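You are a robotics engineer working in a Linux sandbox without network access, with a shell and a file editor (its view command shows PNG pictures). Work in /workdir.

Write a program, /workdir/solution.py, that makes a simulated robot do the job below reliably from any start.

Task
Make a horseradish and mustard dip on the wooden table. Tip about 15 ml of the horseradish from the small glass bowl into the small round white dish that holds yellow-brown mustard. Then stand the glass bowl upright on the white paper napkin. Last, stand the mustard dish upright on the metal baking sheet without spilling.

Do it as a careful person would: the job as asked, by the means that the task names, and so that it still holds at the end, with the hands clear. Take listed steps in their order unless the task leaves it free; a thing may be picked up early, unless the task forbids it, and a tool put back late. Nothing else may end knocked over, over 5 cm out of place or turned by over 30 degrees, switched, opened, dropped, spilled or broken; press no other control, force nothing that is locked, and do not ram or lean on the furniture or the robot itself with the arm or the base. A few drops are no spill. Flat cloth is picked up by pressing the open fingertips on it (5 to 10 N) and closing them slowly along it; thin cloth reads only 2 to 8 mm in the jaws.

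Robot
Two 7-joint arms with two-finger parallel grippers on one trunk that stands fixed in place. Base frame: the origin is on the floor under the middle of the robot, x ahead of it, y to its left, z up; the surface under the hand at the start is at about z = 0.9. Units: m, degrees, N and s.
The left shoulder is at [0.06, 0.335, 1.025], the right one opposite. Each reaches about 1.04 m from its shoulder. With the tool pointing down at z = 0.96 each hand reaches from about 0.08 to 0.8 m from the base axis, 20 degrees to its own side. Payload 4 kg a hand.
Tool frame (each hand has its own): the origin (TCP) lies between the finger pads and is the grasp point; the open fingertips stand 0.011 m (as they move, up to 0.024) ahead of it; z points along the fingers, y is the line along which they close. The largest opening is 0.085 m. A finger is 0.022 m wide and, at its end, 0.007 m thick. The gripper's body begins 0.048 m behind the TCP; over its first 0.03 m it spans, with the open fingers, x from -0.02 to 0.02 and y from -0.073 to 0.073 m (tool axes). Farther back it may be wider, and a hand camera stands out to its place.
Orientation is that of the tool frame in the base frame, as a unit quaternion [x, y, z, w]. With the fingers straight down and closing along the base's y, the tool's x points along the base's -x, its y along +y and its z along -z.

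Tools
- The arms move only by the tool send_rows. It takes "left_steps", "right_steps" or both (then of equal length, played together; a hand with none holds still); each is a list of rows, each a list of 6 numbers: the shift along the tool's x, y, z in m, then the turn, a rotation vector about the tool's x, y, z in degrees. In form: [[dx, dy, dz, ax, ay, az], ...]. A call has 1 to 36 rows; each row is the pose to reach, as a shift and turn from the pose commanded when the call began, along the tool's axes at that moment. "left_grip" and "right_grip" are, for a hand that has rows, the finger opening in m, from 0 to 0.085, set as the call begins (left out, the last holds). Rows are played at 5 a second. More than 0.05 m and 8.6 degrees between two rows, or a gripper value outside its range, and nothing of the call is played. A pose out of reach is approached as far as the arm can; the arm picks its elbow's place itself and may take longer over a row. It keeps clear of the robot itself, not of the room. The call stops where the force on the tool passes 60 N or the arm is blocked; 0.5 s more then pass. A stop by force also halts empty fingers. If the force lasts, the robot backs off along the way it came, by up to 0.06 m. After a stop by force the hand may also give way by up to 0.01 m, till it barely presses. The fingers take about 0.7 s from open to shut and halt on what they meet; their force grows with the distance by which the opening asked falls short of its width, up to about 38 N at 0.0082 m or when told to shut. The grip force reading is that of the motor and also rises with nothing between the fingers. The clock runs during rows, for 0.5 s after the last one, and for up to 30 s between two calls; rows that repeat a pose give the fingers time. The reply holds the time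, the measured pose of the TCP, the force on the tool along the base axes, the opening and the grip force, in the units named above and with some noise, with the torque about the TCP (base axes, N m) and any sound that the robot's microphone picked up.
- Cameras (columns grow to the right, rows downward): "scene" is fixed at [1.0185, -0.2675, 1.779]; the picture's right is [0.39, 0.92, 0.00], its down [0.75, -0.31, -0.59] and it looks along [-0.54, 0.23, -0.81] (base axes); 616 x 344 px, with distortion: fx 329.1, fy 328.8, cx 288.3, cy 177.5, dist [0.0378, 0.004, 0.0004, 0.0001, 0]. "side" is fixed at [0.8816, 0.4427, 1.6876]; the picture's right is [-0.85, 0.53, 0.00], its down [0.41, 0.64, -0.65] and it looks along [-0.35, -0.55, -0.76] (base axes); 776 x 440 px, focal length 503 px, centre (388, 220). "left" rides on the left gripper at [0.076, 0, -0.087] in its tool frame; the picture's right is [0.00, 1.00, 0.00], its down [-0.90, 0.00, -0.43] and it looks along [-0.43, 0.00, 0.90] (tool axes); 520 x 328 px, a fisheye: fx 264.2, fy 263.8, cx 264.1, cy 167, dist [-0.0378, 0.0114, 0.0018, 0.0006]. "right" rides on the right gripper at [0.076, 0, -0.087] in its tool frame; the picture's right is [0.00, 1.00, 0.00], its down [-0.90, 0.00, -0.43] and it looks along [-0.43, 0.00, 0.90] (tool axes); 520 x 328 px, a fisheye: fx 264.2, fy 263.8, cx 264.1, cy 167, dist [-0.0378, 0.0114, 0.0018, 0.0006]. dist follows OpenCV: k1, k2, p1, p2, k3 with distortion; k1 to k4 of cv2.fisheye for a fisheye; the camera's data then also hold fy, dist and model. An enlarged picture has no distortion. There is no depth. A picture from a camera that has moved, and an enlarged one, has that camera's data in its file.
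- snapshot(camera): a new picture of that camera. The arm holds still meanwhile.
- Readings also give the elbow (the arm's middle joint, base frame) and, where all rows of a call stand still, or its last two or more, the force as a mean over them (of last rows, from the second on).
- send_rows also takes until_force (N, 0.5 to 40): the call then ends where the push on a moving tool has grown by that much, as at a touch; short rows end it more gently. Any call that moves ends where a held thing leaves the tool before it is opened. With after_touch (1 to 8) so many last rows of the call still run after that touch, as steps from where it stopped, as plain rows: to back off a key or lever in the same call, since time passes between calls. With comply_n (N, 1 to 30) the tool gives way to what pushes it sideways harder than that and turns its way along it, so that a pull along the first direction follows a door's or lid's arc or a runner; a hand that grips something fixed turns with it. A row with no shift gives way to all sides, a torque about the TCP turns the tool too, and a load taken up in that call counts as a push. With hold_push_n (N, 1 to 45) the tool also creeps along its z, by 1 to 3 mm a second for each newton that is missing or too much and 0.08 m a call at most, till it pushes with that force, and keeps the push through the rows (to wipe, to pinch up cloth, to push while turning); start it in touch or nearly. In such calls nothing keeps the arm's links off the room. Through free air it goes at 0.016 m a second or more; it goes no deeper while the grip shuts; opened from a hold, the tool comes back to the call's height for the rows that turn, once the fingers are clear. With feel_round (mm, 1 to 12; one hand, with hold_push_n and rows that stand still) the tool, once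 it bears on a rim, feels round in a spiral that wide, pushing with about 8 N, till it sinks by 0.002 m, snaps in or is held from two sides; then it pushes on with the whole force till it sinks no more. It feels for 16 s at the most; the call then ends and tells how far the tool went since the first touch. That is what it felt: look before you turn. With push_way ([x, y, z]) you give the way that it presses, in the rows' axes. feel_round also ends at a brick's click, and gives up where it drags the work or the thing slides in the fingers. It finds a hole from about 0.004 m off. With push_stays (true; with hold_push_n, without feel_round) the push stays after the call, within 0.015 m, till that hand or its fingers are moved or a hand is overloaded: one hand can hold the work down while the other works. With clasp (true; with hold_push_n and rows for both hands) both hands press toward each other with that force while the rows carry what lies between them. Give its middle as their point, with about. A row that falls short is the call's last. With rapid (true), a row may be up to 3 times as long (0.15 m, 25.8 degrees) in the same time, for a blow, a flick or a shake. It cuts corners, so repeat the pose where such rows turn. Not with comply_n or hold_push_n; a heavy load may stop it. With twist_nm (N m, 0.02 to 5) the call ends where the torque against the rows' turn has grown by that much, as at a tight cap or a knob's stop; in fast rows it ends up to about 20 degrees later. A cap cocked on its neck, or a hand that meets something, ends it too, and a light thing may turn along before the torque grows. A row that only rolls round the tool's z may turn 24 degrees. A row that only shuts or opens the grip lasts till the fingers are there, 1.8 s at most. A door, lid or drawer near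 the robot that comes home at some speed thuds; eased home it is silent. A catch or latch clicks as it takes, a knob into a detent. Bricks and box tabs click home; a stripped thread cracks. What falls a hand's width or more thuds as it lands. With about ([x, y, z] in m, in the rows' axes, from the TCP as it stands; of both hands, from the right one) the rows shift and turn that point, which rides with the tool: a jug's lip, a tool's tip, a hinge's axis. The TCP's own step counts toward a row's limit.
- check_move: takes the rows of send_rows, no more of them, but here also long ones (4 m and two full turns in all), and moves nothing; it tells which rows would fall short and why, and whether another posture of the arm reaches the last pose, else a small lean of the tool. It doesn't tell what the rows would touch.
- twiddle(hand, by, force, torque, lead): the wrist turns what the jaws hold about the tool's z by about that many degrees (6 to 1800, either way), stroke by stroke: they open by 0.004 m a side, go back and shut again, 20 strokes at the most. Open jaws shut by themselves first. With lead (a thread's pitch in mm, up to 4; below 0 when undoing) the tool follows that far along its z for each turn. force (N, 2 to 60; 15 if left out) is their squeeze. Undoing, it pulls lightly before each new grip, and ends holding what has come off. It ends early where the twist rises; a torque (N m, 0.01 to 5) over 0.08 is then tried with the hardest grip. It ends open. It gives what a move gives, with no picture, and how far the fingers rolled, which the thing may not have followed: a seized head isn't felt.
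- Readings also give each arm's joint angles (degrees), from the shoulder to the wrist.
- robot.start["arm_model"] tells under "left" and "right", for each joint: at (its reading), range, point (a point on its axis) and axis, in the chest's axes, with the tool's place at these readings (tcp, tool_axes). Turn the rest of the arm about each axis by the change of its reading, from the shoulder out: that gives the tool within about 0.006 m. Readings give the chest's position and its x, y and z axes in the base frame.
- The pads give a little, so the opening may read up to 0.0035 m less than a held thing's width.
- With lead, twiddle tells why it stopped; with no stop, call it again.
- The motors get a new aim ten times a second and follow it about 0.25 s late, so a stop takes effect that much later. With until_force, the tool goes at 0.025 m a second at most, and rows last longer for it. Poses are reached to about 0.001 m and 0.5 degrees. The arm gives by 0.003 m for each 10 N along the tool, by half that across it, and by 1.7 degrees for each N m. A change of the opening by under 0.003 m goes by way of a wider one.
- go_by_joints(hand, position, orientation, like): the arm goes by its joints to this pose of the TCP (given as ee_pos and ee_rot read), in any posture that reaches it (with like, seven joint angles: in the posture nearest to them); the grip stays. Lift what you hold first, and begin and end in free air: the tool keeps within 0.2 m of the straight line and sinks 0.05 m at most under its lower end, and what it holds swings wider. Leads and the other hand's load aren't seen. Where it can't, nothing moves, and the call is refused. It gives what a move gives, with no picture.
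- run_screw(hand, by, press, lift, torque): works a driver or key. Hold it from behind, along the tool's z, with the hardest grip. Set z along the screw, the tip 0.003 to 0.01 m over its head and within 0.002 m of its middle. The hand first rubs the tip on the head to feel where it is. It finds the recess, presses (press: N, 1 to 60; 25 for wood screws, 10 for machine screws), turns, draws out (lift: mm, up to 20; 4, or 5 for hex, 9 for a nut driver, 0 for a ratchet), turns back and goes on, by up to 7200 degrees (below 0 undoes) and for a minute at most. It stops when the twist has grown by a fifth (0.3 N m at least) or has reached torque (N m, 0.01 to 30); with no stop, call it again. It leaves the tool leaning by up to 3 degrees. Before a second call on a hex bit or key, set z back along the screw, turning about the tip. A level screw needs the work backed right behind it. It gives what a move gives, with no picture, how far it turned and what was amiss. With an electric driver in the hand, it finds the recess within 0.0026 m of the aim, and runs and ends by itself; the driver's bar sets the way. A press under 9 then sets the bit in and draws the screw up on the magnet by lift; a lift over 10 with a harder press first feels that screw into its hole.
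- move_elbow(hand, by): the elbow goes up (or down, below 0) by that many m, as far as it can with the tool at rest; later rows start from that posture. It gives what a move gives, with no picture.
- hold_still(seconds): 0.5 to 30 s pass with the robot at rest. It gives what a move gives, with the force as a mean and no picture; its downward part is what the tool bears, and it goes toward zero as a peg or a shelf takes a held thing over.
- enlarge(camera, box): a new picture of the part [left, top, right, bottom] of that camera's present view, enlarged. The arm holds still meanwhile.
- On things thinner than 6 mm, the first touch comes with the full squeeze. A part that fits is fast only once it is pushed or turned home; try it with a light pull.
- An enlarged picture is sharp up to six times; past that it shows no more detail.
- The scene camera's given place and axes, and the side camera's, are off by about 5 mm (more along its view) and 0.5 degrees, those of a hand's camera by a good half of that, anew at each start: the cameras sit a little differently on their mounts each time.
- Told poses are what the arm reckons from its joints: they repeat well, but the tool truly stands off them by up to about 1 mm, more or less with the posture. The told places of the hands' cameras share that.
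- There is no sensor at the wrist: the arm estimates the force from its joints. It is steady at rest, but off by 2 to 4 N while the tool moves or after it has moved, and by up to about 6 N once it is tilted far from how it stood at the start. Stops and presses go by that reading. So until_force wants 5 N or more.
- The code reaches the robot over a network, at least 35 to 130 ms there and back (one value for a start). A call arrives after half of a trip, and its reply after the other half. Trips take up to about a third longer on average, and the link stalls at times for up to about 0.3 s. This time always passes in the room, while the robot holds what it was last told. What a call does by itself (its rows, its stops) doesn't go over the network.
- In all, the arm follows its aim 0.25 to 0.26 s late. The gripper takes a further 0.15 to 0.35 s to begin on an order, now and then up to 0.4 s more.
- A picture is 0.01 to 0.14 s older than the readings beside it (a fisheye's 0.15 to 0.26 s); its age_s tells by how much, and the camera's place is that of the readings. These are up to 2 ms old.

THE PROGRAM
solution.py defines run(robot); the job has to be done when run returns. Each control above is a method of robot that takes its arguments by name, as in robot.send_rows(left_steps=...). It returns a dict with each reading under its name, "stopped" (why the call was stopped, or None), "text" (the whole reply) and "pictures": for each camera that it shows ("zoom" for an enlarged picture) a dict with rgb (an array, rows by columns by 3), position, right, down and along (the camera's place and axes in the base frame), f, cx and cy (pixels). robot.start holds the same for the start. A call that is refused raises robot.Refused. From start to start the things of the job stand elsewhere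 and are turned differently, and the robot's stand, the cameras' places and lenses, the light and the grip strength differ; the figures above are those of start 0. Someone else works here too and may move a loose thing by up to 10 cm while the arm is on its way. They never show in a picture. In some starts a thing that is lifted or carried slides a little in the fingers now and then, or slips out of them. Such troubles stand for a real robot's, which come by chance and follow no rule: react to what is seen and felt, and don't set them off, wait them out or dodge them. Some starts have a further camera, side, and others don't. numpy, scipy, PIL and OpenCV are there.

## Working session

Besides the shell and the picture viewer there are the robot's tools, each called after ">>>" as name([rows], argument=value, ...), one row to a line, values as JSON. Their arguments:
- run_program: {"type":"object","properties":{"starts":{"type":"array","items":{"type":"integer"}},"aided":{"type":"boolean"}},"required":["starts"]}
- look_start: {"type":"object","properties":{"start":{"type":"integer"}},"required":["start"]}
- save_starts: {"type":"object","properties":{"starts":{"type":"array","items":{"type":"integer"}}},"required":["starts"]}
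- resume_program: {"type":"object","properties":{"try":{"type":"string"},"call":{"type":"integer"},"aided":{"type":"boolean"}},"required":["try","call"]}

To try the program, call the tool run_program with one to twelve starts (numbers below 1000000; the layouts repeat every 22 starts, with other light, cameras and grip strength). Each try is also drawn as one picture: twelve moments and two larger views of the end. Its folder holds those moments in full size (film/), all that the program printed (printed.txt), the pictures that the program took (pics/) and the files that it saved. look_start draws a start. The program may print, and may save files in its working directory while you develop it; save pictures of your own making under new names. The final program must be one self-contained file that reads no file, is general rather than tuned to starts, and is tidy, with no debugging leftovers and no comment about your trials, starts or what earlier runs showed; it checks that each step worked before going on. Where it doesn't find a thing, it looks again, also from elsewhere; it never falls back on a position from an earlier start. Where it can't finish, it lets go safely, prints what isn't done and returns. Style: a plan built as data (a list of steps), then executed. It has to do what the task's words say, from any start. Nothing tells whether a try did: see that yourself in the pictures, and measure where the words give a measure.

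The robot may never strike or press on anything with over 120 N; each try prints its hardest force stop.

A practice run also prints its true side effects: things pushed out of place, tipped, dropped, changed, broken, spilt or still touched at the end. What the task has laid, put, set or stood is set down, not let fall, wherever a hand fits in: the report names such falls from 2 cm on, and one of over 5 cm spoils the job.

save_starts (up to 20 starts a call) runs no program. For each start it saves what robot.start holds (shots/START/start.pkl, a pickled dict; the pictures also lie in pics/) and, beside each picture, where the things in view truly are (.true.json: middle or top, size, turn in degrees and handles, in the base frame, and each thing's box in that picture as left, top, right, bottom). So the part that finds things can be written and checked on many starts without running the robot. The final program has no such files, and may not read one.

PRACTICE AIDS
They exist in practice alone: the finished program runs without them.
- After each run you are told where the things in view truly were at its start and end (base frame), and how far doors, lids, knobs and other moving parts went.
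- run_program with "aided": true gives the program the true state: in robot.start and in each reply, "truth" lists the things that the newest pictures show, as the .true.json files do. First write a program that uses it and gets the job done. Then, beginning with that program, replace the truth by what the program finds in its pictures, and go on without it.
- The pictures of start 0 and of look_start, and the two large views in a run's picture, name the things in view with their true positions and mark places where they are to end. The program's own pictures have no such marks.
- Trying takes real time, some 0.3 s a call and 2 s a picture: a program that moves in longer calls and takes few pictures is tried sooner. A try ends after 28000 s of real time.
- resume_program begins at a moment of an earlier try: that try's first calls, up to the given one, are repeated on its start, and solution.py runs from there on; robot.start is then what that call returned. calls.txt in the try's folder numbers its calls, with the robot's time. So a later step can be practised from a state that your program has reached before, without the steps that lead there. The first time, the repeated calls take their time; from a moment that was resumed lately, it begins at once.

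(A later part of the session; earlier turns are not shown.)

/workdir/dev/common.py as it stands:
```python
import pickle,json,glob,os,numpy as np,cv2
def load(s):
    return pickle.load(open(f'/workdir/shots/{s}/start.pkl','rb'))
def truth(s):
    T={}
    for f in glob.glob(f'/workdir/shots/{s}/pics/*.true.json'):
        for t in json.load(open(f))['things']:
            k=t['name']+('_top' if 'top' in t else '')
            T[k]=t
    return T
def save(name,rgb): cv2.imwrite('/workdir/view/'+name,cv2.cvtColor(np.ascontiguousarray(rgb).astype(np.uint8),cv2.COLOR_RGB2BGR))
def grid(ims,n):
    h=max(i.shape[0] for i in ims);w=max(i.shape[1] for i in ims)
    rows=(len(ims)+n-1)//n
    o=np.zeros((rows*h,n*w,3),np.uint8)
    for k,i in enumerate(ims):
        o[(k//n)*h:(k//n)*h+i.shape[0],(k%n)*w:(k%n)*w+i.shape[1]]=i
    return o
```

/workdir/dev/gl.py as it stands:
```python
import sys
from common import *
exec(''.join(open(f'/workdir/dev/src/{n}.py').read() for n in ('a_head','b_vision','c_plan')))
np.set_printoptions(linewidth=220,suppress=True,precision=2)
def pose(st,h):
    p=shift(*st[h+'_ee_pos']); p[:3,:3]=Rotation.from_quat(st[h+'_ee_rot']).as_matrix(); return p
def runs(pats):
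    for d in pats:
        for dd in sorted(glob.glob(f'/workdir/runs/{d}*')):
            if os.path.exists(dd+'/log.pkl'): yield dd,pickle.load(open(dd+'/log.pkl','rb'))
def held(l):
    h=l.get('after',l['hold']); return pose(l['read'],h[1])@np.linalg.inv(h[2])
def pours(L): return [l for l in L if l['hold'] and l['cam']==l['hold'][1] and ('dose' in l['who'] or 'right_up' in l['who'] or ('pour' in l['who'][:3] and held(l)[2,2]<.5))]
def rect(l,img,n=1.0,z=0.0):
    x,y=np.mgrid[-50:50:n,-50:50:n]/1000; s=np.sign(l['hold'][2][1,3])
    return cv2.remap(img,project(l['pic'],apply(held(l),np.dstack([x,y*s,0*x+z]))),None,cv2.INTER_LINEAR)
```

```bash
cd /workdir; cat dev/src/d_job.py
```

```text
# ---------------------------------------------------------------- the job

OPENING = 0.024
STRAIN_MAX = 25.0
CARRY_KEYS = 13
ENOUGH = 0.8 * DOSE

# What a hand holds; the tool's pose in its frame now and at first; what turns the camera's reading into that pose;
# and the opening of the fingers at first.
Hold = namedtuple("Hold", "name hand grasp first bias width")


def rows_of(start, poses):
    local = np.linalg.inv(start) @ poses
    return np.c_[local[:, :3, 3], Rotation.from_matrix(local[:, :3, :3]).as_rotvec(degrees=True)].tolist()


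class Job:
    """The robot, what it knows of the table, and the steps of the plan."""

    def __init__(self, robot):
        self.robot, self.readings = robot, robot.start
        self.arms = {hand: Arm(robot.start, hand) for hand in HANDS}
        self.fixed_cameras = [camera for camera in robot.start["pictures"] if camera not in HANDS]
        self.bare = np.zeros(GRID.shape[:2], bool)
        self.places = {}
        self.spots = {"napkin": np.zeros(2)}
        self.parked = {}
        self.away = set(HANDS)
        self.hold = None
        self.poured = 0.0
        self.first_views = [self.view(camera, picture) for camera, picture in robot.start["pictures"].items()]

    # ---- moving

    def tool(self, hand):
        pose = shift(*self.readings[hand + "_ee_pos"])
        pose[:3, :3] = Rotation.from_quat(self.readings[hand + "_ee_rot"]).as_matrix()
        return pose

    def joints(self, hand):
        return np.radians(self.readings[hand + "_joint angles"])

    def send(self, hand, path, step=0.04, angle=7.5, grip=None, leeway=0.012, **options):
        """Moves the tool along a path; True if a touch that was asked for ended the move."""
        poses = resample(np.r_[[self.tool(hand)], path], step, angle)
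        if grip is not None:
            options[hand + "_grip"] = grip
        for part in np.array_split(poses, len(poses) // 35 + 1):
            rows = rows_of(self.tool(hand), part)
            self.readings = self.robot.send_rows(**{hand + "_steps": rows + rows[-1:]}, **options)
            stopped = self.readings["stopped"]
            if self.hold and (self.readings[hand + "_width"] < 0.001 or "left the tool" in (stopped or "")):
                self.lose_hold()
            if stopped and "until_force" in options:
                return True
            if stopped or np.linalg.norm((self.tool(hand) - part[-1])[:3, 3]) > leeway:
                raise Failed(f"the {hand} arm didn't get through: {stopped or 'it fell short'}")
        return False

    def bring(self, path, step=0.02, angle=4.5, **options):
        """Moves the held vessel along a path of its own poses."""
        return self.send(self.hold.hand, np.asarray(path) @ self.hold.grasp, step, angle, **options)

    def grip(self, hand, opening):
        self.readings = self.robot.send_rows(**{hand + "_steps": [[0.0] * 6], hand + "_grip": opening})

    def travel(self, moves):
        """Takes an empty hand up and, by its joints, to the beginning of the first move that it can get to."""
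        for move in moves:
            hand, top = move.hand, move.path[0]
            if self.tool(hand)[2, 3] < TABLE + HIGH - 0.02:
                self.send(hand, [self.arms[hand].raised(self.tool(hand))], leeway=0.08)
            try:
                self.readings = self.robot.go_by_joints(
                    hand=hand, position=top[:3, 3].tolist(), like=np.degrees(move.posture).tolist(),
                    orientation=Rotation.from_matrix(top[:3, :3]).as_quat().tolist())
            except self.robot.Refused:
                continue
            if self.readings["stopped"]:
                raise Failed(f"the {hand} arm didn't get through: {self.readings['stopped']}")
            return move
        raise Failed("the arm found no way over the table")

    def park(self, hand):
        moves = self.arms[hand].arrivals([Move(hand, np.eye(4), PARKED[hand][None])])
        self.travel(sorted(moves, key=lambda move: np.abs(move.posture - self.joints(hand)).sum()))
        self.parked[hand] = self.joints(hand)
        self.away.discard(hand)

    def held_pose(self):
        return self.tool(self.hold.hand) @ np.linalg.inv(self.hold.grasp)

    def lose_hold(self):
        name, hand, xy = self.hold.name, self.hold.hand, self.held_pose()[:2, 3]
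        self.places[name], self.hold = Sighting(xy, 0.0, 0.0), None
        self.send(hand, [shift(z=0.06) @ self.tool(hand)], step=0.015, leeway=0.05)
        self.park(hand)
        self.find(name)
        raise Failed(f"the {name} slipped out of the fingers")

    # ---- planning

    def ground(self, taken=None):
        """The table as last seen, without the vessel that is to be carried."""
        heights = np.where(self.bare, 0.0, TALL)
        for name, place in self.places.items():
            if name in VESSELS:
                heights[distance_to(place.xy) < VESSELS[name].radius + 0.02] = 0.0
            elif name == "napkin":
                heights[outside_of(FLATS[name], place) < 0.015] = 0.0
        heights = ndimage.median_filter(heights, 3)
        if "sheet" in self.spots:
            heights[distance_to(self.goal("sheet")) < 0.07] = 0.02
        for name in VESSELS.keys() & self.places.keys() - {taken}:
            heights[distance_to(self.places[name].xy) < VESSELS[name].radius] = VESSELS[name].height + 0.02
        return Ground(heights)

    def rank(self, options, ground):
        """First moves, the best first; `options` maps a hand to its first moves and the legs after them."""
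        found = []
        for hand, (first, *legs) in options.items():
            other, = set(HANDS) - {hand}
            found += ranked(self.arms[hand], self.joints(hand), first, legs, ground, self.arms[other].balls(self.parked[other]))
        return [move for cost, move in sorted(found, key=lambda pair: pair[0]) if cost < STRAIN_MAX]

    def set_out(self, options, ground):
        """Sends the better placed hand to the beginning of its best move, with the other hand out of the way."""
        moves = self.rank({hand: [self.arms[hand].arrivals(list(first)), *legs] for hand, (first, *legs) in options.items()}, ground)
        if not moves:
            raise Failed("no arm can reach it")
        hand = moves[0].hand
        for other in self.away - {hand}:
            self.park(other)
        self.away.add(hand)
        return self.travel([move for move in moves if move.hand == hand])

    def goal(self, flat):
        place = self.places[flat]
        return place.xy + turn("z", place.yaw)[:2, :2] @ self.spots[flat]

    def legs(self, hand, name, flat, ground):
        """What the hand has yet to do with a vessel, as legs for the planner."""
        pouring = name == "bowl" and self.poured < ENOUGH
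        pour = [pour_leg(self.places["dish"].xy, ground, self.arms[hand].shoulder[:2])] if pouring else []
        return pour + [stand_leg(VESSELS[name], self.goal(flat), ground)]

    def carry_on(self, flat):
        """Carries the held vessel to where its next leg takes it, by the best way that the arm can follow."""
        name, hand, grasp, *_ = self.hold
        ground = self.ground(name)
        leg, *legs = self.legs(hand, name, flat, ground)
        for move in self.rank({hand: [leg(Move(hand, grasp, self.tool(hand)[None], self.joints(hand))), *legs]}, ground)[:12]:
            if "fall short" not in self.robot.check_move(**{hand + "_steps": rows_of(self.tool(hand), move.path)})["text"]:
                self.send(hand, move.path[:CARRY_KEYS], 0.02, 4.5)
                return move
        self.put_aside()
        raise Failed(f"the arm can't take the {name} there as it is held")

    # ---- looking

    def view(self, camera, picture, masked=None):
        hidden = [self.arms[hand].balls(self.joints(hand)) for hand in HANDS if hand != camera]
        if self.hold:
            hidden.append([[*apply(self.held_pose(), [[0, 0, -0.02]])[0], 0.043]])
        if masked:
            hidden.append([[*self.places[masked].xy, TABLE + VESSELS[masked].height / 2, VESSELS[masked].radius]])
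        view = View(picture, np.concatenate(hidden))
        self.bare |= view.from_above(np.float32((view.pale < 0.57) & (np.abs(view.tint) < 0.1)), 0.0) > 0.7
        return view

    def look(self, camera, masked=None):
        return self.view(camera, self.robot.snapshot(camera=camera)["pictures"][camera], masked)

    def look_round(self, masked=None):
        return [self.look(camera, masked) for camera in self.fixed_cameras]

    def sight(self, name, views, reach=0.16):
        """Where the views show a thing, within reach of where it was last seen; None if they don't."""
        allowed = REACHABLE & (distance_to(self.places[name].xy) < reach if name in self.places else True)
        sighting = spot(views, name, allowed)
        return sighting if sighting.score > SEEN else None

    def find(self, name, views=()):
        """Finds a thing with the fixed cameras, and if need be with a hand's from over several parts of the table."""
        sighting = self.sight(name, views or self.look_round())
        last = [self.places[name].xy] if name in self.places else []
        for xy in last + list(itertools.product((0.4, 0.62), (0.0, 0.3, -0.3))):
            if sighting or self.hold:
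                break
            hand = self.visit(xy, range(0, 360, 45))
            sighting = self.sight(name, [self.look(hand), *self.look_round()], reach=1.0)
        if not sighting:
            raise Failed(f"the {name} wasn't found")
        self.places[name] = sighting

    def visit(self, xy, yaws):
        poses = [overhead(xy, yaw)[None] for yaw in yaws]
        return self.set_out({hand: [[Move(hand, np.eye(4), pose) for pose in poses]] for hand in HANDS}, self.ground()).hand

    def measure(self, name, view, floor=0.0):
        """Where a hand's camera shows the rim of a standing vessel; None if it doesn't."""
        rough = self.sight(name, [view])
        fits = [fit_standing(view, VESSELS[name], self.places[name].xy, 0.045, floor)]
        fits += [fit_standing(view, VESSELS[name], rough.xy, 0.024, floor)] if rough else []
        best = max(fits, key=lambda fit: fit.score)
        return best if best.score > RIM_SEEN else None

    def check_hold(self):
        """Looks at the held vessel and takes note of how it now sits in the fingers."""
        name, hand, grasp, _, bias, _ = self.hold
        view = self.look(hand)
        self.hold = self.hold._replace(grasp=bias @ fit_held(view, VESSELS[name], self.tool(hand), np.linalg.inv(bias) @ grasp, 0.08))
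        return view

    def secure(self):
        """Puts the level vessel down if it has slid so far that it needs a new grip."""
        name, hand, grasp, first, _, width = self.hold
        slide = np.linalg.norm((first - grasp)[:3, 3])
        if slide > 0.55 * VESSELS[name].depth or self.readings[hand + "_width"] < width - 0.0011:
            self.put_aside()
            raise Failed(f"the {name} has slid in the fingers")

    def recheck(self, flat, view, masked=None):
        """Looks whether a flat thing still lies where it did."""
        before = self.places[flat]
        now = self.sight(flat, [view])
        if not now:
            now = self.sight(flat, self.look_round(masked))
            if not now or np.linalg.norm(now.xy - before.xy) < 0.03:
                return
        self.places[flat] = now._replace(yaw=before.yaw + (now.yaw - before.yaw + 90) % 180 - 90)

    # ---- handling

    def take(self, name, flat):
        """Pinches a vessel by its wall and lifts it, unless it is held already."""
        if self.hold:
            return self.secure()
        vessel, ground, planned = VESSELS[name], self.ground(name), self.places[name].xy
        move = self.set_out({hand: [pick_moves(hand, vessel, planned, GRASPS[name]), *self.legs(hand, name, flat, ground)]
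                             for hand in HANDS}, ground)
        hand, yaw = move.hand, heading(move.path[-1] @ np.linalg.inv(move.grasp))
        closed = standing(vessel, planned, yaw) @ move.grasp
        for stop in (backed_off, lambda pose: shift(z=0.045) @ pose):
            self.send(hand, [stop(closed)], step=0.03, grip=OPENING)
            seen = self.measure(name, self.look(hand))
            if not seen:
                self.park(hand)
                self.find(name)
                raise Failed(f"the {name} wasn't where it had been seen")
            self.places[name] = seen
            closed = standing(vessel, seen.xy, yaw) @ move.grasp
            if np.linalg.norm(seen.xy - planned) > 0.04:
                raise Failed(f"the {name} has been moved")
        self.send(hand, [shift(z=0.035) @ closed, shift(z=vessel.depth + 0.008) @ closed], step=0.02)
        touched = self.send(hand, [closed], step=0.004, until_force=9)
        if not touched or self.tool(hand)[2, 3] < closed[2, 3] + 0.003:
            self.grip(hand, 0.0)
        if not 0.002 < self.readings[hand + "_width"] < 0.012:
            self.release(hand)
            raise Failed(f"the fingers missed the wall of the {name}")
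        seen = fit_held(self.look(hand), vessel, self.tool(hand), move.grasp, 0.0)
        self.hold = Hold(name, hand, move.grasp, move.grasp, move.grasp @ np.linalg.inv(seen),
                         self.readings[hand + "_width"])
        self.bring([shift(z=CARRY) @ self.held_pose()], step=0.008)
        self.check_hold()
        self.secure()

    def release(self, hand):
        self.hold = None
        self.grip(hand, OPENING)
        tool = self.tool(hand)
        self.send(hand, [shift(z=0.035) @ tool], step=0.01)
        self.send(hand, [backed_off(tool)], leeway=0.05)

    def set_down(self, floor):
        """Lowers the held vessel, level, until it stands, and lets go."""
        name, hand, grasp, first, *_ = self.hold
        down = standing(VESSELS[name], self.held_pose()[:2, 3], heading(self.held_pose()), floor)
        lowest = shift(z=min(first[2, 3] - grasp[2, 3], 0) - 0.008) @ down
        self.bring([shift(z=0.010) @ down], step=0.008)
        for force in (5, 8):
            self.bring([lowest], step=0.0012, until_force=force)
            if self.held_pose()[2, 3] < down[2, 3] + 0.004:
                break
        self.places[name] = Sighting(down[:2, 3], 0.0, 0.0)
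        self.release(hand)

    def put_aside(self):
        """Stands the held vessel on the nearest free bit of table."""
        vessel, held = VESSELS[self.hold.name], self.held_pose()
        room = ndimage.distance_transform_edt(self.ground(self.hold.name).heights < 0.02) * CELL
        xy = GRID[np.unravel_index(np.where(room > 0.03, distance_to(held[:2, 3]), 1.0).argmin(), room.shape)]
        self.bring([standing(vessel, held[:2, 3], heading(held), CARRY), standing(vessel, xy, heading(held), CARRY)], leeway=0.05)
        self.set_down(0.0)

    # ---- the steps of the plan

    def survey(self):
        for hand in HANDS:
            self.park(hand)
        views, self.first_views = self.first_views + self.look_round(), []
        for name in SCORERS:
            self.find(name, views)

    def pour(self):
        if self.poured >= ENOUGH:
            return
        self.take("bowl", "napkin")
        way = self.carry_on("napkin").way
        self.check_hold()
        self.secure()
        xy = self.places["dish"].xy
        try:
            self.bring(tilting(xy, way, np.linspace(0, TILT_LOOK, 13)))
            seen = self.measure("dish", self.check_hold())
            if seen and np.linalg.norm(seen.xy - xy) < 0.035:
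                xy, self.places["dish"] = seen.xy, seen
                self.dose(xy, way)
        finally:
            self.right_up(xy, way)
        if self.poured < ENOUGH:
            self.find("dish")
            raise Failed("the dish wasn't under the bowl's lip")

    def dose(self, xy, way):
        """Tilts the bowl on, a little at a time, until enough has left it or the dish is no longer there."""
        tilt, gauge = TILT_LOOK, Gauge()
        while tilt < TILT_MAX and self.poured < DOSE:
            step = 4 if tilt < 84 else 1 if tilt < 88 else 0.5
            tilt += step
            self.bring([tilting(xy, way, tilt)], angle=1.0)
            view = self.check_hold()
            bowl, side = self.held_pose() @ self.hold.bias, np.sign(self.hold.grasp[1, 3])
            self.poured = gauge.read(view, bowl, side, standing(VESSELS["dish"], xy, 0), step)
            if fit_standing(view, VESSELS["dish"], xy, 0.009).score < RIM_SEEN:
                break

    def right_up(self, xy, way):
        """Tilts the bowl back, waiting over the dish for what hangs from its lip."""
        if not self.hold:
            return
        tilt = np.degrees(np.arccos(np.clip(self.held_pose()[2, 2], -1, 1)))
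        if tilt > TILT_LOOK + 5:
            self.bring(tilting(xy, way, np.linspace(tilt, TILT_LOOK, 6)), angle=7)
            self.readings = self.robot.hold_still(seconds=2)
            self.check_hold()
        self.bring(tilting(xy, way, np.linspace(min(tilt, TILT_LOOK), 0, 13)))
        self.check_hold()

    def find_room(self):
        """Looks at the sheet from above for the spot that is farthest from its rim and from what lies on it."""
        before = self.places["sheet"]
        view = self.look(self.visit(before.xy, (before.yaw - 90, before.yaw + 90)))
        place = self.sight("sheet", [view])
        if not place or np.linalg.norm(place.xy - before.xy) > 0.04:
            self.find("sheet")
            raise Failed("the sheet wasn't where it had been seen")
        plain = view.from_above(np.float32(np.linalg.norm(view.edges, axis=-1) < 0.4), FLATS["sheet"].floor) > 0.5
        room = ndimage.distance_transform_edt(plain & (outside_of(FLATS["sheet"], place) < -0.015)) * CELL
        cell = np.unravel_index((room - 0.02 * GRID[..., 0]).argmax(), room.shape)
        if room[cell] < VESSELS["dish"].radius:
            raise Failed("no room for the dish was found on the sheet")
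        self.places["sheet"] = place
        self.spots["sheet"] = (GRID[cell] - place.xy) @ turn("z", place.yaw)[:2, :2]

    def stand(self, name, flat):
        self.take(name, flat)
        for _ in range(4):
            goal = self.goal(flat)
            hand = self.carry_on(flat).hand
            self.recheck(flat, self.check_hold())
            if np.linalg.norm(self.goal(flat) - goal) < 0.015:
                break
        self.set_down(FLATS[flat].floor)
        seen = self.measure(name, self.look(hand), FLATS[flat].floor)
        if not seen:
            raise Failed(f"the {name} isn't standing where it was put")
        self.places[name] = seen
        self.recheck(flat, self.look(hand, masked=name), masked=name)
        if on_grid(outside_of(FLATS[flat], self.places[flat]), seen.xy[None])[0] > -VESSELS[name].foot:
            raise Failed(f"the {name} isn't all on the {flat}")

    def withdraw(self):
        if self.hold:
            self.put_aside()
        for hand in sorted(self.away):
            self.park(hand)


Step = namedtuple("Step", "what action arguments")
PLAN = [
    Step("find the bowl, the dish, the napkin and the sheet", Job.survey, ()),
    Step("tip about 15 ml of horseradish into the mustard dish", Job.pour, ()),
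    Step("stand the glass bowl on the napkin", Job.stand, ("bowl", "napkin")),
    Step("find a free spot on the baking sheet", Job.find_room, ()),
    Step("stand the mustard dish on the baking sheet", Job.stand, ("dish", "sheet")),
]
LAST = Step("let go and take the hands away", Job.withdraw, ())
ATTEMPTS = 10


def carry_out(job, step):
    """Tries a step until it has worked; False if it never does."""
    for _ in range(ATTEMPTS):
        try:
            step.action(job, *step.arguments)
            return True
        except (Failed, job.robot.Refused) as trouble:
            print(f"{step.what}: {trouble}")
    return False


def run(robot):
    job = Job(robot)
    undone = list(itertools.dropwhile(lambda step: carry_out(job, step), PLAN))
    if not carry_out(job, LAST):
        undone.append(LAST)
    if undone:
        print("Not done: " + "; ".join(step.what for step in undone))
```

```bash
cd /workdir; cat dev/src/x_dev.py; cat dev/src/x_drip.py; cat dev/mkres.py; cat dev/src/x_table.py; ls runs; cat runs/020_start36/dev.txt | cut -c1-200 | head -80
```

```text
# ================= development harness
import pickle, time, traceback, inspect
_LOG = []
_F = open('dev.txt', 'w'); _print = print
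def print(*a, file=None):
    _print(*a, file=_F, flush=True)
    if a and isinstance(a[0], str) and not a[0].startswith(' '): _print(*a)
_NM = {'bowl': 'small glass bowl', 'dish': 'mustard dish', 'napkin': 'paper napkin', 'sheet': 'baking sheet'}
_TRUE = {}
np.set_printoptions(precision=4, suppress=True, linewidth=200)
def _truth(rep):
    t = rep.get('truth')
    if isinstance(t, dict): t = t.get('things', t)
    out = {}
    for x in t or []:
        for k, v in _NM.items():
            if x['name'] == v and 'centre' in x: out[k] = x
    _TRUE.update(out)
    return out
def _look(self, camera, masked=None):
    rep = self.robot.snapshot(camera=camera); t = _truth(rep)
    who = [f.function for f in inspect.stack(0)[1:5]]
    _LOG.append(dict(cam=camera, pic=rep['pictures'][camera], truth=t, read={k: v for k, v in self.readings.items() if k not in ('pictures', 'truth', 'text', 'arm_model')}, hold=tuple(self.hold) if self.hold else None, who=who,
                     places={k: tuple(v) for k, v in self.places.items()}, poured=self.poured))
    return self.view(camera, rep['pictures'][camera], masked)
Job.look = _look
_check_hold = Job.check_hold
def _ch(self):
    before = self.held_pose(); g0 = self.hold.grasp; v = _check_hold(self); x = _LOG[-1]['truth'].get(self.hold.name); P = self.held_pose(); _LOG[-1]['after'] = tuple(self.hold)
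    d = np.linalg.inv(before) @ P; mid = [[0, 0, -VESSELS[self.hold.name].height / 2]]
    s = '   [%d] hold t%.0f w%.4f dish %.2f change %s %.0f deg, tilt %.0f' % (len(_LOG) - 1, self.readings['time_s'], self.readings[self.hold.hand + '_width'], _M[0], (1000 * (apply(d, mid)[0] - mid[0])).round(), np.degrees(Rotation.from_matrix(d[:3, :3]).magnitude()), np.degrees(np.arccos(min(1, P[2, 2]))))
    if x: s += ' true %s  true-believed %s' % (x['tilt'], (1000 * P[:3, :3].T @ (np.array(x['centre']) - apply(P, mid)[0])).round())
    print(s); return v
Job.check_hold = _ch
def _err(name, s):
    if s is None: return 'None'
    return 'xy %s yaw %.0f score %.2f' % (s.xy, s.yaw, s.score) + (' err %s' % (1000 * (s.xy - _TRUE[name]['centre'][:2])).round() if name in _TRUE else '')
def _wrap(fn, show):
    old = getattr(Job, fn)
    def new(self, *a, **k):
        t = time.process_time(); r = old(self, *a, **k); print('  t%.0f %s' % (self.readings['time_s'], fn), show(self, r, *a), '(%.1fs)' % (time.process_time() - t)); return r
    setattr(Job, fn, new)
_wrap('sight', lambda s, r, n, v, *a: n + ' x%d ' % len(v) + _err(n, r))
_wrap('measure', lambda s, r, n, v, *a: n + ' ' + _err(n, r))
_wrap('rank', lambda s, r, *a: 'cost %s n %d' % (_COST[-len(a[0]):], len(r)))
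_wrap('travel', lambda s, r, *a: '%s side %d %s' % (r.hand, np.sign(r.grasp[1, 3]), s.readings[r.hand + '_joint angles']))
def _co(s, r, *a):
    q = np.degrees(s.arms[r.hand].follow(r.posture[None], r.path[None, :CARRY_KEYS])[0][0, -1])
    return '%s joints %s off %s' % (r.way and (r.way.aside, round(r.way.yaw), r.way.swing), s.readings[r.hand + '_joint angles'], (s.readings[r.hand + '_joint angles'] - q).round())
_wrap('carry_on', _co)
_wrap('set_down', lambda s, r, *a: '')
_COST = []; _M = [0]
_ranked = ranked
def ranked(*a, **k):
    r = _ranked(*a, **k); _COST.append(round(float(min(c for c, _ in r)), 2)); return r
_fit_standing = fit_standing
def fit_standing(v, V, xy, reach, floor=0.0):
    r = _fit_standing(v, V, xy, reach, floor)
    if reach < 0.01: _M[0] = r.score
    return r
_send = Job.send
def _send2(self, hand, path, *a, **k):
    r = _send(self, hand, path, *a, **k)
    if 'until_force' in k: print('   guarded', r, 'dz %.4f' % (self.tool(hand)[2, 3] - path[-1][2, 3]), self.readings[hand + '_ft_force'])
    q = self.joints(hand); L = self.arms[hand].limits; m = np.degrees(np.minimum(q - L[:, 0], L[:, 1] - q))
    if m.min() < 8: print('   near limit', self.readings[hand + '_joint angles'])
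    return r
Job.send = _send2
_read = Gauge.read
def _rd(self, *a):
    b = self.mouth; r = _read(self, *a); c = np.zeros(1) if b is None else self.mouth - b
    _LOG[-1]['ml'] = r; _LOG[-1]['outline'] = self.outline
    print('   gauge %.1f area %.0f stir %.0f by_tilt %.1f' % (r, (self.outline ** 2).sum() / 2 * np.radians(4), 100 * ramp(np.abs(c - np.median(c)), .15, .35).mean(), self.by_tilt)); return r
Gauge.read = _rd
_run = run
def run(robot):
    _truth(robot.start)
    cm = robot.check_move
    def check(**k):
        r = cm(**k)
        if 'short' in r['text']: print('   check:', r['text'][:250])
        return r
    try: robot.check_move = check
    except Exception: pass
    try: _run(robot)
    except Exception: traceback.print_exc(file=__import__('sys').stdout)
    pickle.dump(_LOG, open('log.pkl', 'wb'))
def run(robot):
    job = Job.__new__(Job); job.robot = robot; job.readings = robot.start; job.hold = _HOLD; xy, way = _XY, _WAY
    other, = set(HANDS) - {_HOLD.hand}
    tilt = np.degrees(np.arccos(job.held_pose()[2, 2])); print(tilt)
    job.bring(tilting(xy, way, np.linspace(tilt, TILT_LOOK, 6)), angle=7)
    aim = np.r_[xy, .965]; eye = aim + [-.10, -.21, .05]; a = (aim - eye) / np.linalg.norm(aim - eye)
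    right = -np.cross(a, [0, 0, 1]); right /= np.linalg.norm(right); right = -right; down = np.cross(a, right)
    R = np.c_[right, down, a] @ np.array([[0, 1, 0], [-.9028, 0, -.43], [-.43, 0, .9028]]); R = Rotation.from_matrix(R).as_matrix()
    p = eye - R @ [.076, 0, -.087]; print(p)
    job.readings = robot.go_by_joints(hand=other, position=(p + [0, 0, .1]).tolist(), orientation=Rotation.from_matrix(R).as_quat().tolist())
    T = shift(*p); T[:3, :3] = R; hold, job.hold = job.hold, None; job.send(other, [T]); job.hold = hold
    shot = lambda: robot.enlarge(camera=other, box=[184, 97, 344, 217])
    shot()
    for t in (72, 60, 50, 40, 30):
        job.bring([tipped(xy, way.yaw - way.swing * ramp(t, 72, 0), t)], leeway=1); shot()
        job.readings = robot.hold_still(seconds=3); shot()
# mkres.py RUN harness : builds a solution that resumes at the end of the dose
from gl import *
import re
(dd,L),=runs([sys.argv[1]])
l=[l for l in L if 'dose' in l['who']][-1]; h=l['after']
m=re.findall(r'carry_on \(array\(\[(.*?)\]\), (-?\d+), (-?\d+)\)',open(dd+'/dev.txt').read())[-1]
st=load(0)
src=''.join(open(f'/workdir/dev/src/{n}.py').read() for n in ('a_head','b_vision','c_plan','d_job'))
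am={k:{a:np.array(b).tolist() for a,b in v.items()} for k,v in st['arm_model'].items() if k in HANDS}
src+=f'''
_HOLD=Hold({h[0]!r},{h[1]!r},np.array({h[2].tolist()}),np.array({h[3].tolist()}),np.array({h[4].tolist()}),{h[5]})
_XY=np.array({l['places']['dish'][0].tolist()}); _WAY=Way(np.array([{m[0]}]),{m[1]},{m[2]},0); _AM={am}
'''+open('/workdir/dev/src/'+sys.argv[2]).read()
open('/workdir/solution.py','w').write(src)

# pour onto bare table
_survey = Job.survey
def _sv(self):
    _survey(self)
    real = self.places['dish'].xy
    room = ndimage.distance_transform_edt(ndimage.median_filter(self.bare, 3) & (distance_to(real) > .055) & (distance_to(self.places['bowl'].xy) > .055)) * CELL
    xy = GRID[np.unravel_index(np.where((room > 0.075)&(GRID[...,0]>.38)&(GRID[...,0]<.7), distance_to(real), 1.0).argmin(), room.shape)]
    self.bare[distance_to(real) < .05] = False
    self.places['dish'] = Sighting(xy, 0., 1.); print('fake dish', xy)
_measure = Job.measure
Job.measure = lambda self, name, *a: self.places['dish'] if name == 'dish' else _measure(self, name, *a)
_fs = fit_standing
def fit_standing(v, V, xy, reach, floor=0.0):
    return Sighting(xy, 0., 1.) if V is VESSELS['dish'] else _fs(v, V, xy, reach, floor)
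def _end(self):
    self.carry_on('napkin'); self.check_hold(); self.set_down(0.001); self.look(sorted(self.away)[0])
PLAN[:] = [Step('survey', _sv, ()), PLAN[1], Step('end', _end, ())]
LAST = Step('none', lambda s: None, ())
003_start0
004_start0
005_start0
006_start0
007_start0
008_start0
008_start22
008_start44
009_start22
011_start22
012_start22
013_start22
014_start1
014_start22
015_start1
016_start2
016_start3
016_start4
016_start5
016_start6
016_start7
017_start2
017_start3
017_start4
017_start5
017_start6
017_start7
018_start10
018_start11
018_start8
018_start9
019_start12
019_start13
019_start14
019_start15
019_start16
019_start17
020_start18
020_start19
020_start20
020_start21
020_start34
020_start36
  t4 travel left side 0 [-9.9, 16.2, 61.0, 80.9, -30.9, 109.6, 136.6] (0.0s)
  t7 travel right side 0 [-93.4, 19.7, -57.3, 78.0, -7.7, 98.5, 106.0] (0.0s)
  t7 sight bowl x6 xy [0.464 0.036] yaw 0 score 1.09 err [7. 2.] (0.9s)
  t7 sight dish x6 xy [ 0.7   -0.072] yaw 0 score 0.98 err [-8.  1.] (0.4s)
  t7 sight napkin x6 xy [0.716 0.172] yaw 120 score 0.97 err [8. 4.] (4.5s)
  t7 sight sheet x6 xy [ 0.604 -0.352] yaw 0 score 0.88 err [-2.  6.] (7.5s)
  t7 rank cost [1.77, 1.38] n 18 (10.3s)
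  t36 travel right side 1 [-2.1, 37.6, -33.5, 53.3, -21.1, 90.9, 70.4] (0.0s)
  t37 sight bowl x1 xy [0.456 0.036] yaw 0 score 1.07 err [-1.  2.] (0.1s)
  t37 measure bowl xy [0.4601 0.0352] yaw 0 score 0.62 err [3. 1.] (0.2s)
  t39 sight bowl x1 None (0.1s)
  t39 measure bowl xy [0.46   0.0361] yaw 0 score 0.51 err [3. 2.] (0.2s)
   guarded False dz -0.0004 [0.0, -0.7, 1.4]
tip about 15 ml of horseradish into the mustard dish: the right arm didn't get through: stopped in row 2 (right hand): the held thing left the tool; the commanded pose is now the measured one
  t47 rank cost [1.77, 1.3] n 17 (10.5s)
  t61 travel right side 1 [-2.1, 37.1, -33.1, 54.0, -21.7, 90.9, 70.6] (0.0s)
  t63 sight bowl x1 xy [0.488 0.044] yaw 0 score 1.08 err [2. 0.] (0.1s)
  t63 measure bowl xy [0.4892 0.0457] yaw 0 score 0.69 err [3. 2.] (0.2s)
  t65 sight bowl x1 None (0.1s)
  t65 measure bowl xy [0.4894 0.046 ] yaw 0 score 0.55 err [3. 2.] (0.2s)
   guarded False dz 0.0007 [0.1, -0.3, 3.1]
   [8] hold t72 w0.0041 dish 0.00 change [-0.  0.  0.] 0 deg, tilt 0 true 9  true-believed [  2.   1. -18.]
   guarded True dz 0.0204 [0.9, -0.8, 2.8]
   guarded True dz 0.0203 [1.3, -1.2, 3.0]
  t83 set_down  (0.0s)
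tip about 15 ml of horseradish into the mustard dish: the bowl has slid in the fingers
  t83 rank cost [1.75, 1.34] n 15 (10.4s)
  t96 travel right side 1 [2.3, 41.7, -29.5, 44.5, -21.9, 94.8, 68.8] (0.0s)
  t98 sight bowl x1 xy [0.48  0.044] yaw 0 score 1.07 err [-6. -1.] (0.2s)
  t98 measure bowl xy [0.4894 0.0466] yaw 0 score 0.65 err [3. 2.] (0.2s)
  t100 sight bowl x1 None (0.1s)
  t100 measure bowl xy [0.4886 0.0477] yaw 0 score 0.55 err [3. 3.] (0.2s)
   guarded False dz 0.0006 [0.2, -0.6, 2.0]
   [12] hold t107 w0.0061 dish 0.00 change [-0.  0.  0.] 0 deg, tilt 0 true 2  true-believed [-1.  0.  0.]
  t107 rank cost [1.23] n 11 (0.5s)
  t112 carry_on (array([-0.074 , -0.0304]), -30, 60) joints [-15.7, 44.7, -23.0, 67.2, -26.8, 66.6, 76.3] off [ 0. -0.  1.  0. -1.  0.  0.] (0.5s)
   [13] hold t112 w0.0054 dish 0.00 change [-0.  0.  0.] 0 deg, tilt 0 true 3  true-believed [-1.  0. -0.]
   [14] hold t117 w0.0061 dish 0.00 change [ 0. -0.  0.] 0 deg, tilt 72 true 72  true-believed [-1. -0. -0.]
  t117 sight dish x1 xy [ 0.708 -0.068] yaw 0 score 0.95 err [0. 5.] (0.0s)
  t117 measure dish xy [ 0.7085 -0.0688] yaw 0 score 0.49 err [0. 4.] (0.1s)
   [15] hold t119 w0.0061 dish 0.00 change [ 0. -0.  0.] 0 deg, tilt 76 true 76  true-believed [-1.  0. -1.]
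   gauge 0.0 area 1504 stir 0 by_tilt 0.0
   [16] hold t121 w0.0061 dish 0.49 change [ 0. -0. -0.] 0 deg, tilt 80 true 80  true-believed [-0.  0. -1.]
   gauge 0.0 area 1528 stir 7 by_tilt 0.0
   [17] hold t123 w0.0061 dish 0.53 change [-0. -0.  0.] 0 deg, tilt 84 true 85  true-believed [-1.  0.  0.]
   gauge 0.0 area 1560 stir 4 by_tilt 0.0
   [18] hold t124 w0.0061 dish 0.54 change [-0. -0.  0.] 0 deg, tilt 85 true 85  true-believed [-1. -0. -0.]
   gauge 0.0 area 1552 stir 1 by_tilt 0.0
   [19] hold t126 w0.0061 dish 0.58 change [ 0. -0.  0.] 0 deg, tilt 86 true 87  true-believed [-1.  0. -1.]
   gauge 0.0 area 1405 stir 1 by_tilt 0.0
   [20] hold t127 w0.0061 dish 0.55 change [-0. -0.  0.] 0 deg, tilt 87 true 87  true-believed [-1.  1. -0.]
   gauge 0.0 area 1273 stir 0 by_tilt 0.0
   [21] hold t128 w0.0061 dish 0.55 change [-0. -0. -0.] 0 deg, tilt 88 true 88  true-believed [-1.  1.  0.]
   gauge 0.0 area 1272 stir 1 by_tilt 0.0
   [22] hold t130 w0.0061 dish 0.56 change [-0. -0.  0.] 0 deg, tilt 89 true 89  true-believed [-1.  0. -0.]
   gauge 0.0 area 1281 stir 0 by_tilt 0.0
   [23] hold t131 w0.0061 dish 0.57 change [-0.  0.  0.] 0 deg, tilt 89 true 89  true-believed [-1.  0. -1.]
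   gauge 0.0 area 1278 stir 1 by_tilt 0.0
   [24] hold t132 w0.0061 dish 0.57 change [-0.  0. -0.] 0 deg, tilt 90 true 90  true-believed [-2.  0. -1.]
   gauge 0.0 area 1284 stir 0 by_tilt 0.0
   [25] hold t134 w0.0061 dish 0.58 change [-0. -0.  0.] 0 deg, tilt 90 true 90  true-believed [-1.  1.  0.]
   gauge 0.0 area 1289 stir 0 by_tilt 0.0
   [26] hold t135 w0.0061 dish 0.58 change [-0.  0.  0.] 0 deg, tilt 90 true 91  true-believed [-1.  0. -1.]
   gauge 0.0 area 1297 stir 0 by_tilt 0.0
   [27] hold t136 w0.0061 dish 0.56 change [-0.  0.  0.] 0 deg, tilt 91 true 91  true-believed [-1.  0. -0.]
   gauge 0.0 area 1285 stir 0 by_tilt 0.0
   [28] hold t137 w0.0061 dish 0.57 change [ 0. -0.  0.] 0 deg, tilt 91 true 92  true-believed [-1.  1. -0.]
   gauge 0.0 area 1284 stir 0 by_tilt 0.0
   [29] hold t139 w0.0061 dish 0.61 change [-0. -0.  0.] 0 deg, tilt 92 true 92  true-believed [-1.  0. -0.]
   gauge 0.0 area 1293 stir 3 by_tilt 0.0
   [30] hold t140 w0.0054 dish 0.58 change [-1.  1.  0.] 0 deg, tilt 93 true 90  true-believed [-2. -0. -1.]
   gauge 0.0 area 1132 stir 2 by_tilt 0.0
   [31] hold t141 w0.0054 dish 0.55 change [0. 0. 0.] 0 deg, tilt 93 true 90  true-believed [-2. -1. -1.]
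   gauge 8.7 area 1049 stir 23 by_tilt 8.6
   [32] hold t142 w0.0054 dish 0.55 change [-0. -0.  0.] 0 deg, tilt 94 true 91  true-believed [-2. -0. -1.]
   gauge 10.9 area 962 stir 20 by_tilt 10.5
   [33] hold t144 w0.0054 dish 0.55 change [ 0. -0.  0.] 0 deg, tilt 94 true 91  true-believed [-2. -0. -1.]
   gauge 12.9 area 892 stir 1 by_tilt 12.4
   [34] hold t145 w0.0054 dish 0.57 change [0. 0. 0.] 0 deg, tilt 94 true 92  true-believed [-2. -1. -2.]
   gauge 14.4 area 875 stir 0 by_tilt 14.3
```

>>> resume_program(try="020_start34", call=100, aided=true)

```text
start 34: the program crashed; ended at 121 s after 2 calls; force stops 0; side effects: horseradish bowl tipped; horseradish bowl is still touched; picture: runs/021_start34/film.png
truly, at the start (base frame, m): small glass bowl middle [0.577, -0.1, 0.923], turned 168.0 degrees; mustard dish middle [0.764, -0.013, 0.915], turned 172.0 degrees; paper napkin middle [0.708, 0.168, 0.901], its own corners [[0.619, 0.2, 0.9], [0.7, 0.074, 0.9], [0.7, 0.074, 0.901], [0.619, 0.2, 0.901]], 54% lying open; baking sheet top [0.605, -0.332, 0.904], turned 1.0 degrees; baking sheet middle [0.605, -0.332, 0.909], turned 1.0 degrees; teaspoon middle [0.612, -0.367, 0.911], turned -89.0 degrees
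truly, at the end (base frame, m): small glass bowl middle [0.803, -0.004, 0.98], turned 89.0 degrees; mustard dish middle [0.764, -0.013, 0.915], turned 172.0 degrees; paper napkin middle [0.708, 0.168, 0.901], its own corners [[0.619, 0.2, 0.9], [0.7, 0.074, 0.9], [0.7, 0.074, 0.901], [0.619, 0.2, 0.901]], 54% lying open; baking sheet top [0.606, -0.332, 0.904], turned 1.0 degrees; spoon middle [0.721, -0.281, 0.955], turned -88.0 degrees; mayonnaise ramekin middle [1.015, -0.221, 0.928], turned -90.0 degrees; teaspoon middle [0.612, -0.367, 0.911], turned -89.0 degrees; baking sheet middle [0.606, -0.332, 0.909], turned 1.0 degrees; zucchini stick middle [1.119, 0.26, 0.919], turned -110.0 degrees; rectangular dish middle [0.773, 0.452, 0.934], turned -90.0 degrees
104.80655526257932
[ 0.70863356 -0.13072445  0.9611173 ]
Traceback (most recent call last):
  File "solution.py", line 1062, in run
    job.readings = robot.go_by_joints(hand=other, position=(p + [0, 0, .1]).tolist(), orientation=Rotation.from_matrix(R).as_quat().tolist())
                   ~~~~~~~~~~~~~~~~~~^^^^^^^^^^^^^^^^^^^^^^^^^^^^^^^^^^^^^^^^^^^^^^^^^^^^^^^^^^^^^^^^^^^^^^^^^^^^^^^^^^^^^^^^^^^^^^^^^^^^^^^^
Refused: it found no way there; nothing moved
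```

```bash
cd /workdir; head -40 runs/020_start36/calls.txt | cut -c1-260; ls runs/020_start36 runs/020_start36/pics | head -40; cat dev/sheet.py dev/lv.py dev/gl.py
```

```text
1 3.6 s go_by_joints
2 6.9 s go_by_joints
3 6.9 s snapshot
4 7.0 s snapshot
5 35.5 s go_by_joints
6 37.4 s send_rows
7 37.5 s snapshot
8 39.3 s send_rows
9 39.3 s snapshot
10 40.7 s send_rows
11 43.0 s send_rows
12 44.2 s send_rows
13 44.2 s snapshot
14 46.4 s send_rows
15 47.3 s send_rows
16 59.6 s send_rows
17 60.8 s go_by_joints
18 62.7 s send_rows
19 62.8 s snapshot
20 64.6 s send_rows
21 64.6 s snapshot
22 66.0 s send_rows
23 68.3 s send_rows
24 69.7 s send_rows
25 69.7 s snapshot
26 71.9 s send_rows
27 72.0 s snapshot
28 73.2 s send_rows
29 75.1 s send_rows
30 76.8 s send_rows
31 79.0 s send_rows
32 80.1 s send_rows
33 81.8 s send_rows
34 83.2 s send_rows
35 95.3 s send_rows
36 96.2 s go_by_joints
37 98.1 s send_rows
38 98.1 s snapshot
39 100.0 s send_rows
40 100.0 s snapshot
runs/020_start36:
calls.txt
dev.txt
film
film.png
log.pkl
pics
printed.txt
solution.py

runs/020_start36/pics:
000_left.json
000_left.png
000_right.json
000_right.png
000_scene.json
000_scene.png
000_side.json
000_side.png
004_scene.json
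004_scene.png
005_side.json
005_side.png
009_right.json
009_right.png
011_right.json
011_right.png
016_right.json
016_right.png
024_right.json
024_right.png
026_right.json
026_right.png
032_right.json
032_right.png
034_right.json
034_right.png
048_right.json
048_right.png
050_right.json
import sys,glob
from common import *
d=sys.argv[1]; pat=sys.argv[2] if len(sys.argv)>2 else '*'; n=int(sys.argv[3]) if len(sys.argv)>3 else 4
W=int(sys.argv[4]) if len(sys.argv)>4 else 460
d=sorted(glob.glob(f'/workdir/runs/{d}*'))[-1]
fs=[f for f in sorted(glob.glob(f'{d}/pics/{pat}.png')) if '000_' not in f]
if len(sys.argv)>5: fs=eval('fs['+sys.argv[5]+']')
ims=[]
for f in fs:
    i=cv2.imread(f)[...,::-1]; i=cv2.resize(i,(W,int(W*i.shape[0]/i.shape[1])),interpolation=cv2.INTER_AREA).copy()
    cv2.putText(i,os.path.basename(f)[:-4],(5,16),0,.5,(255,0,255),1); ims.append(i)
save('sheet.png',grid(ims,n)); print(d,len(ims))
# lv.py RUN '[log indices]' ncols width
from gl import *
(dd,L),=runs([sys.argv[1]]); W=int(sys.argv[4]) if len(sys.argv)>4 else 440; ims=[]
for i in eval(sys.argv[2]):
    l=L[i]; im=l['pic']['rgb']; im=cv2.resize(im,(W,int(W*im.shape[0]/im.shape[1])),interpolation=cv2.INTER_AREA).copy()
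    cv2.putText(im,f"{i} {l['cam']} {l['who'][0]}/{l['who'][1]}",(4,14),0,.45,(255,0,255),1); ims.append(im)
save('sheet.png',grid(ims,int(sys.argv[3])))
import sys
from common import *
exec(''.join(open(f'/workdir/dev/src/{n}.py').read() for n in ('a_head','b_vision','c_plan')))
np.set_printoptions(linewidth=220,suppress=True,precision=2)
def pose(st,h):
    p=shift(*st[h+'_ee_pos']); p[:3,:3]=Rotation.from_quat(st[h+'_ee_rot']).as_matrix(); return p
def runs(pats):
    for d in pats:
        for dd in sorted(glob.glob(f'/workdir/runs/{d}*')):
            if os.path.exists(dd+'/log.pkl'): yield dd,pickle.load(open(dd+'/log.pkl','rb'))
def held(l):
    h=l.get('after',l['hold']); return pose(l['read'],h[1])@np.linalg.inv(h[2])
def pours(L): return [l for l in L if l['hold'] and l['cam']==l['hold'][1] and ('dose' in l['who'] or 'right_up' in l['who'] or ('pour' in l['who'][:3] and held(l)[2,2]<.5))]
def rect(l,img,n=1.0,z=0.0):
    x,y=np.mgrid[-50:50:n,-50:50:n]/1000; s=np.sign(l['hold'][2][1,3])
    return cv2.remap(img,project(l['pic'],apply(held(l),np.dstack([x,y*s,0*x+z]))),None,cv2.INTER_LINEAR)
```

```bash
cd /workdir/dev; python lv.py 020_start36 'range(2,12)' 4 440
```

```text
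(no output)
```

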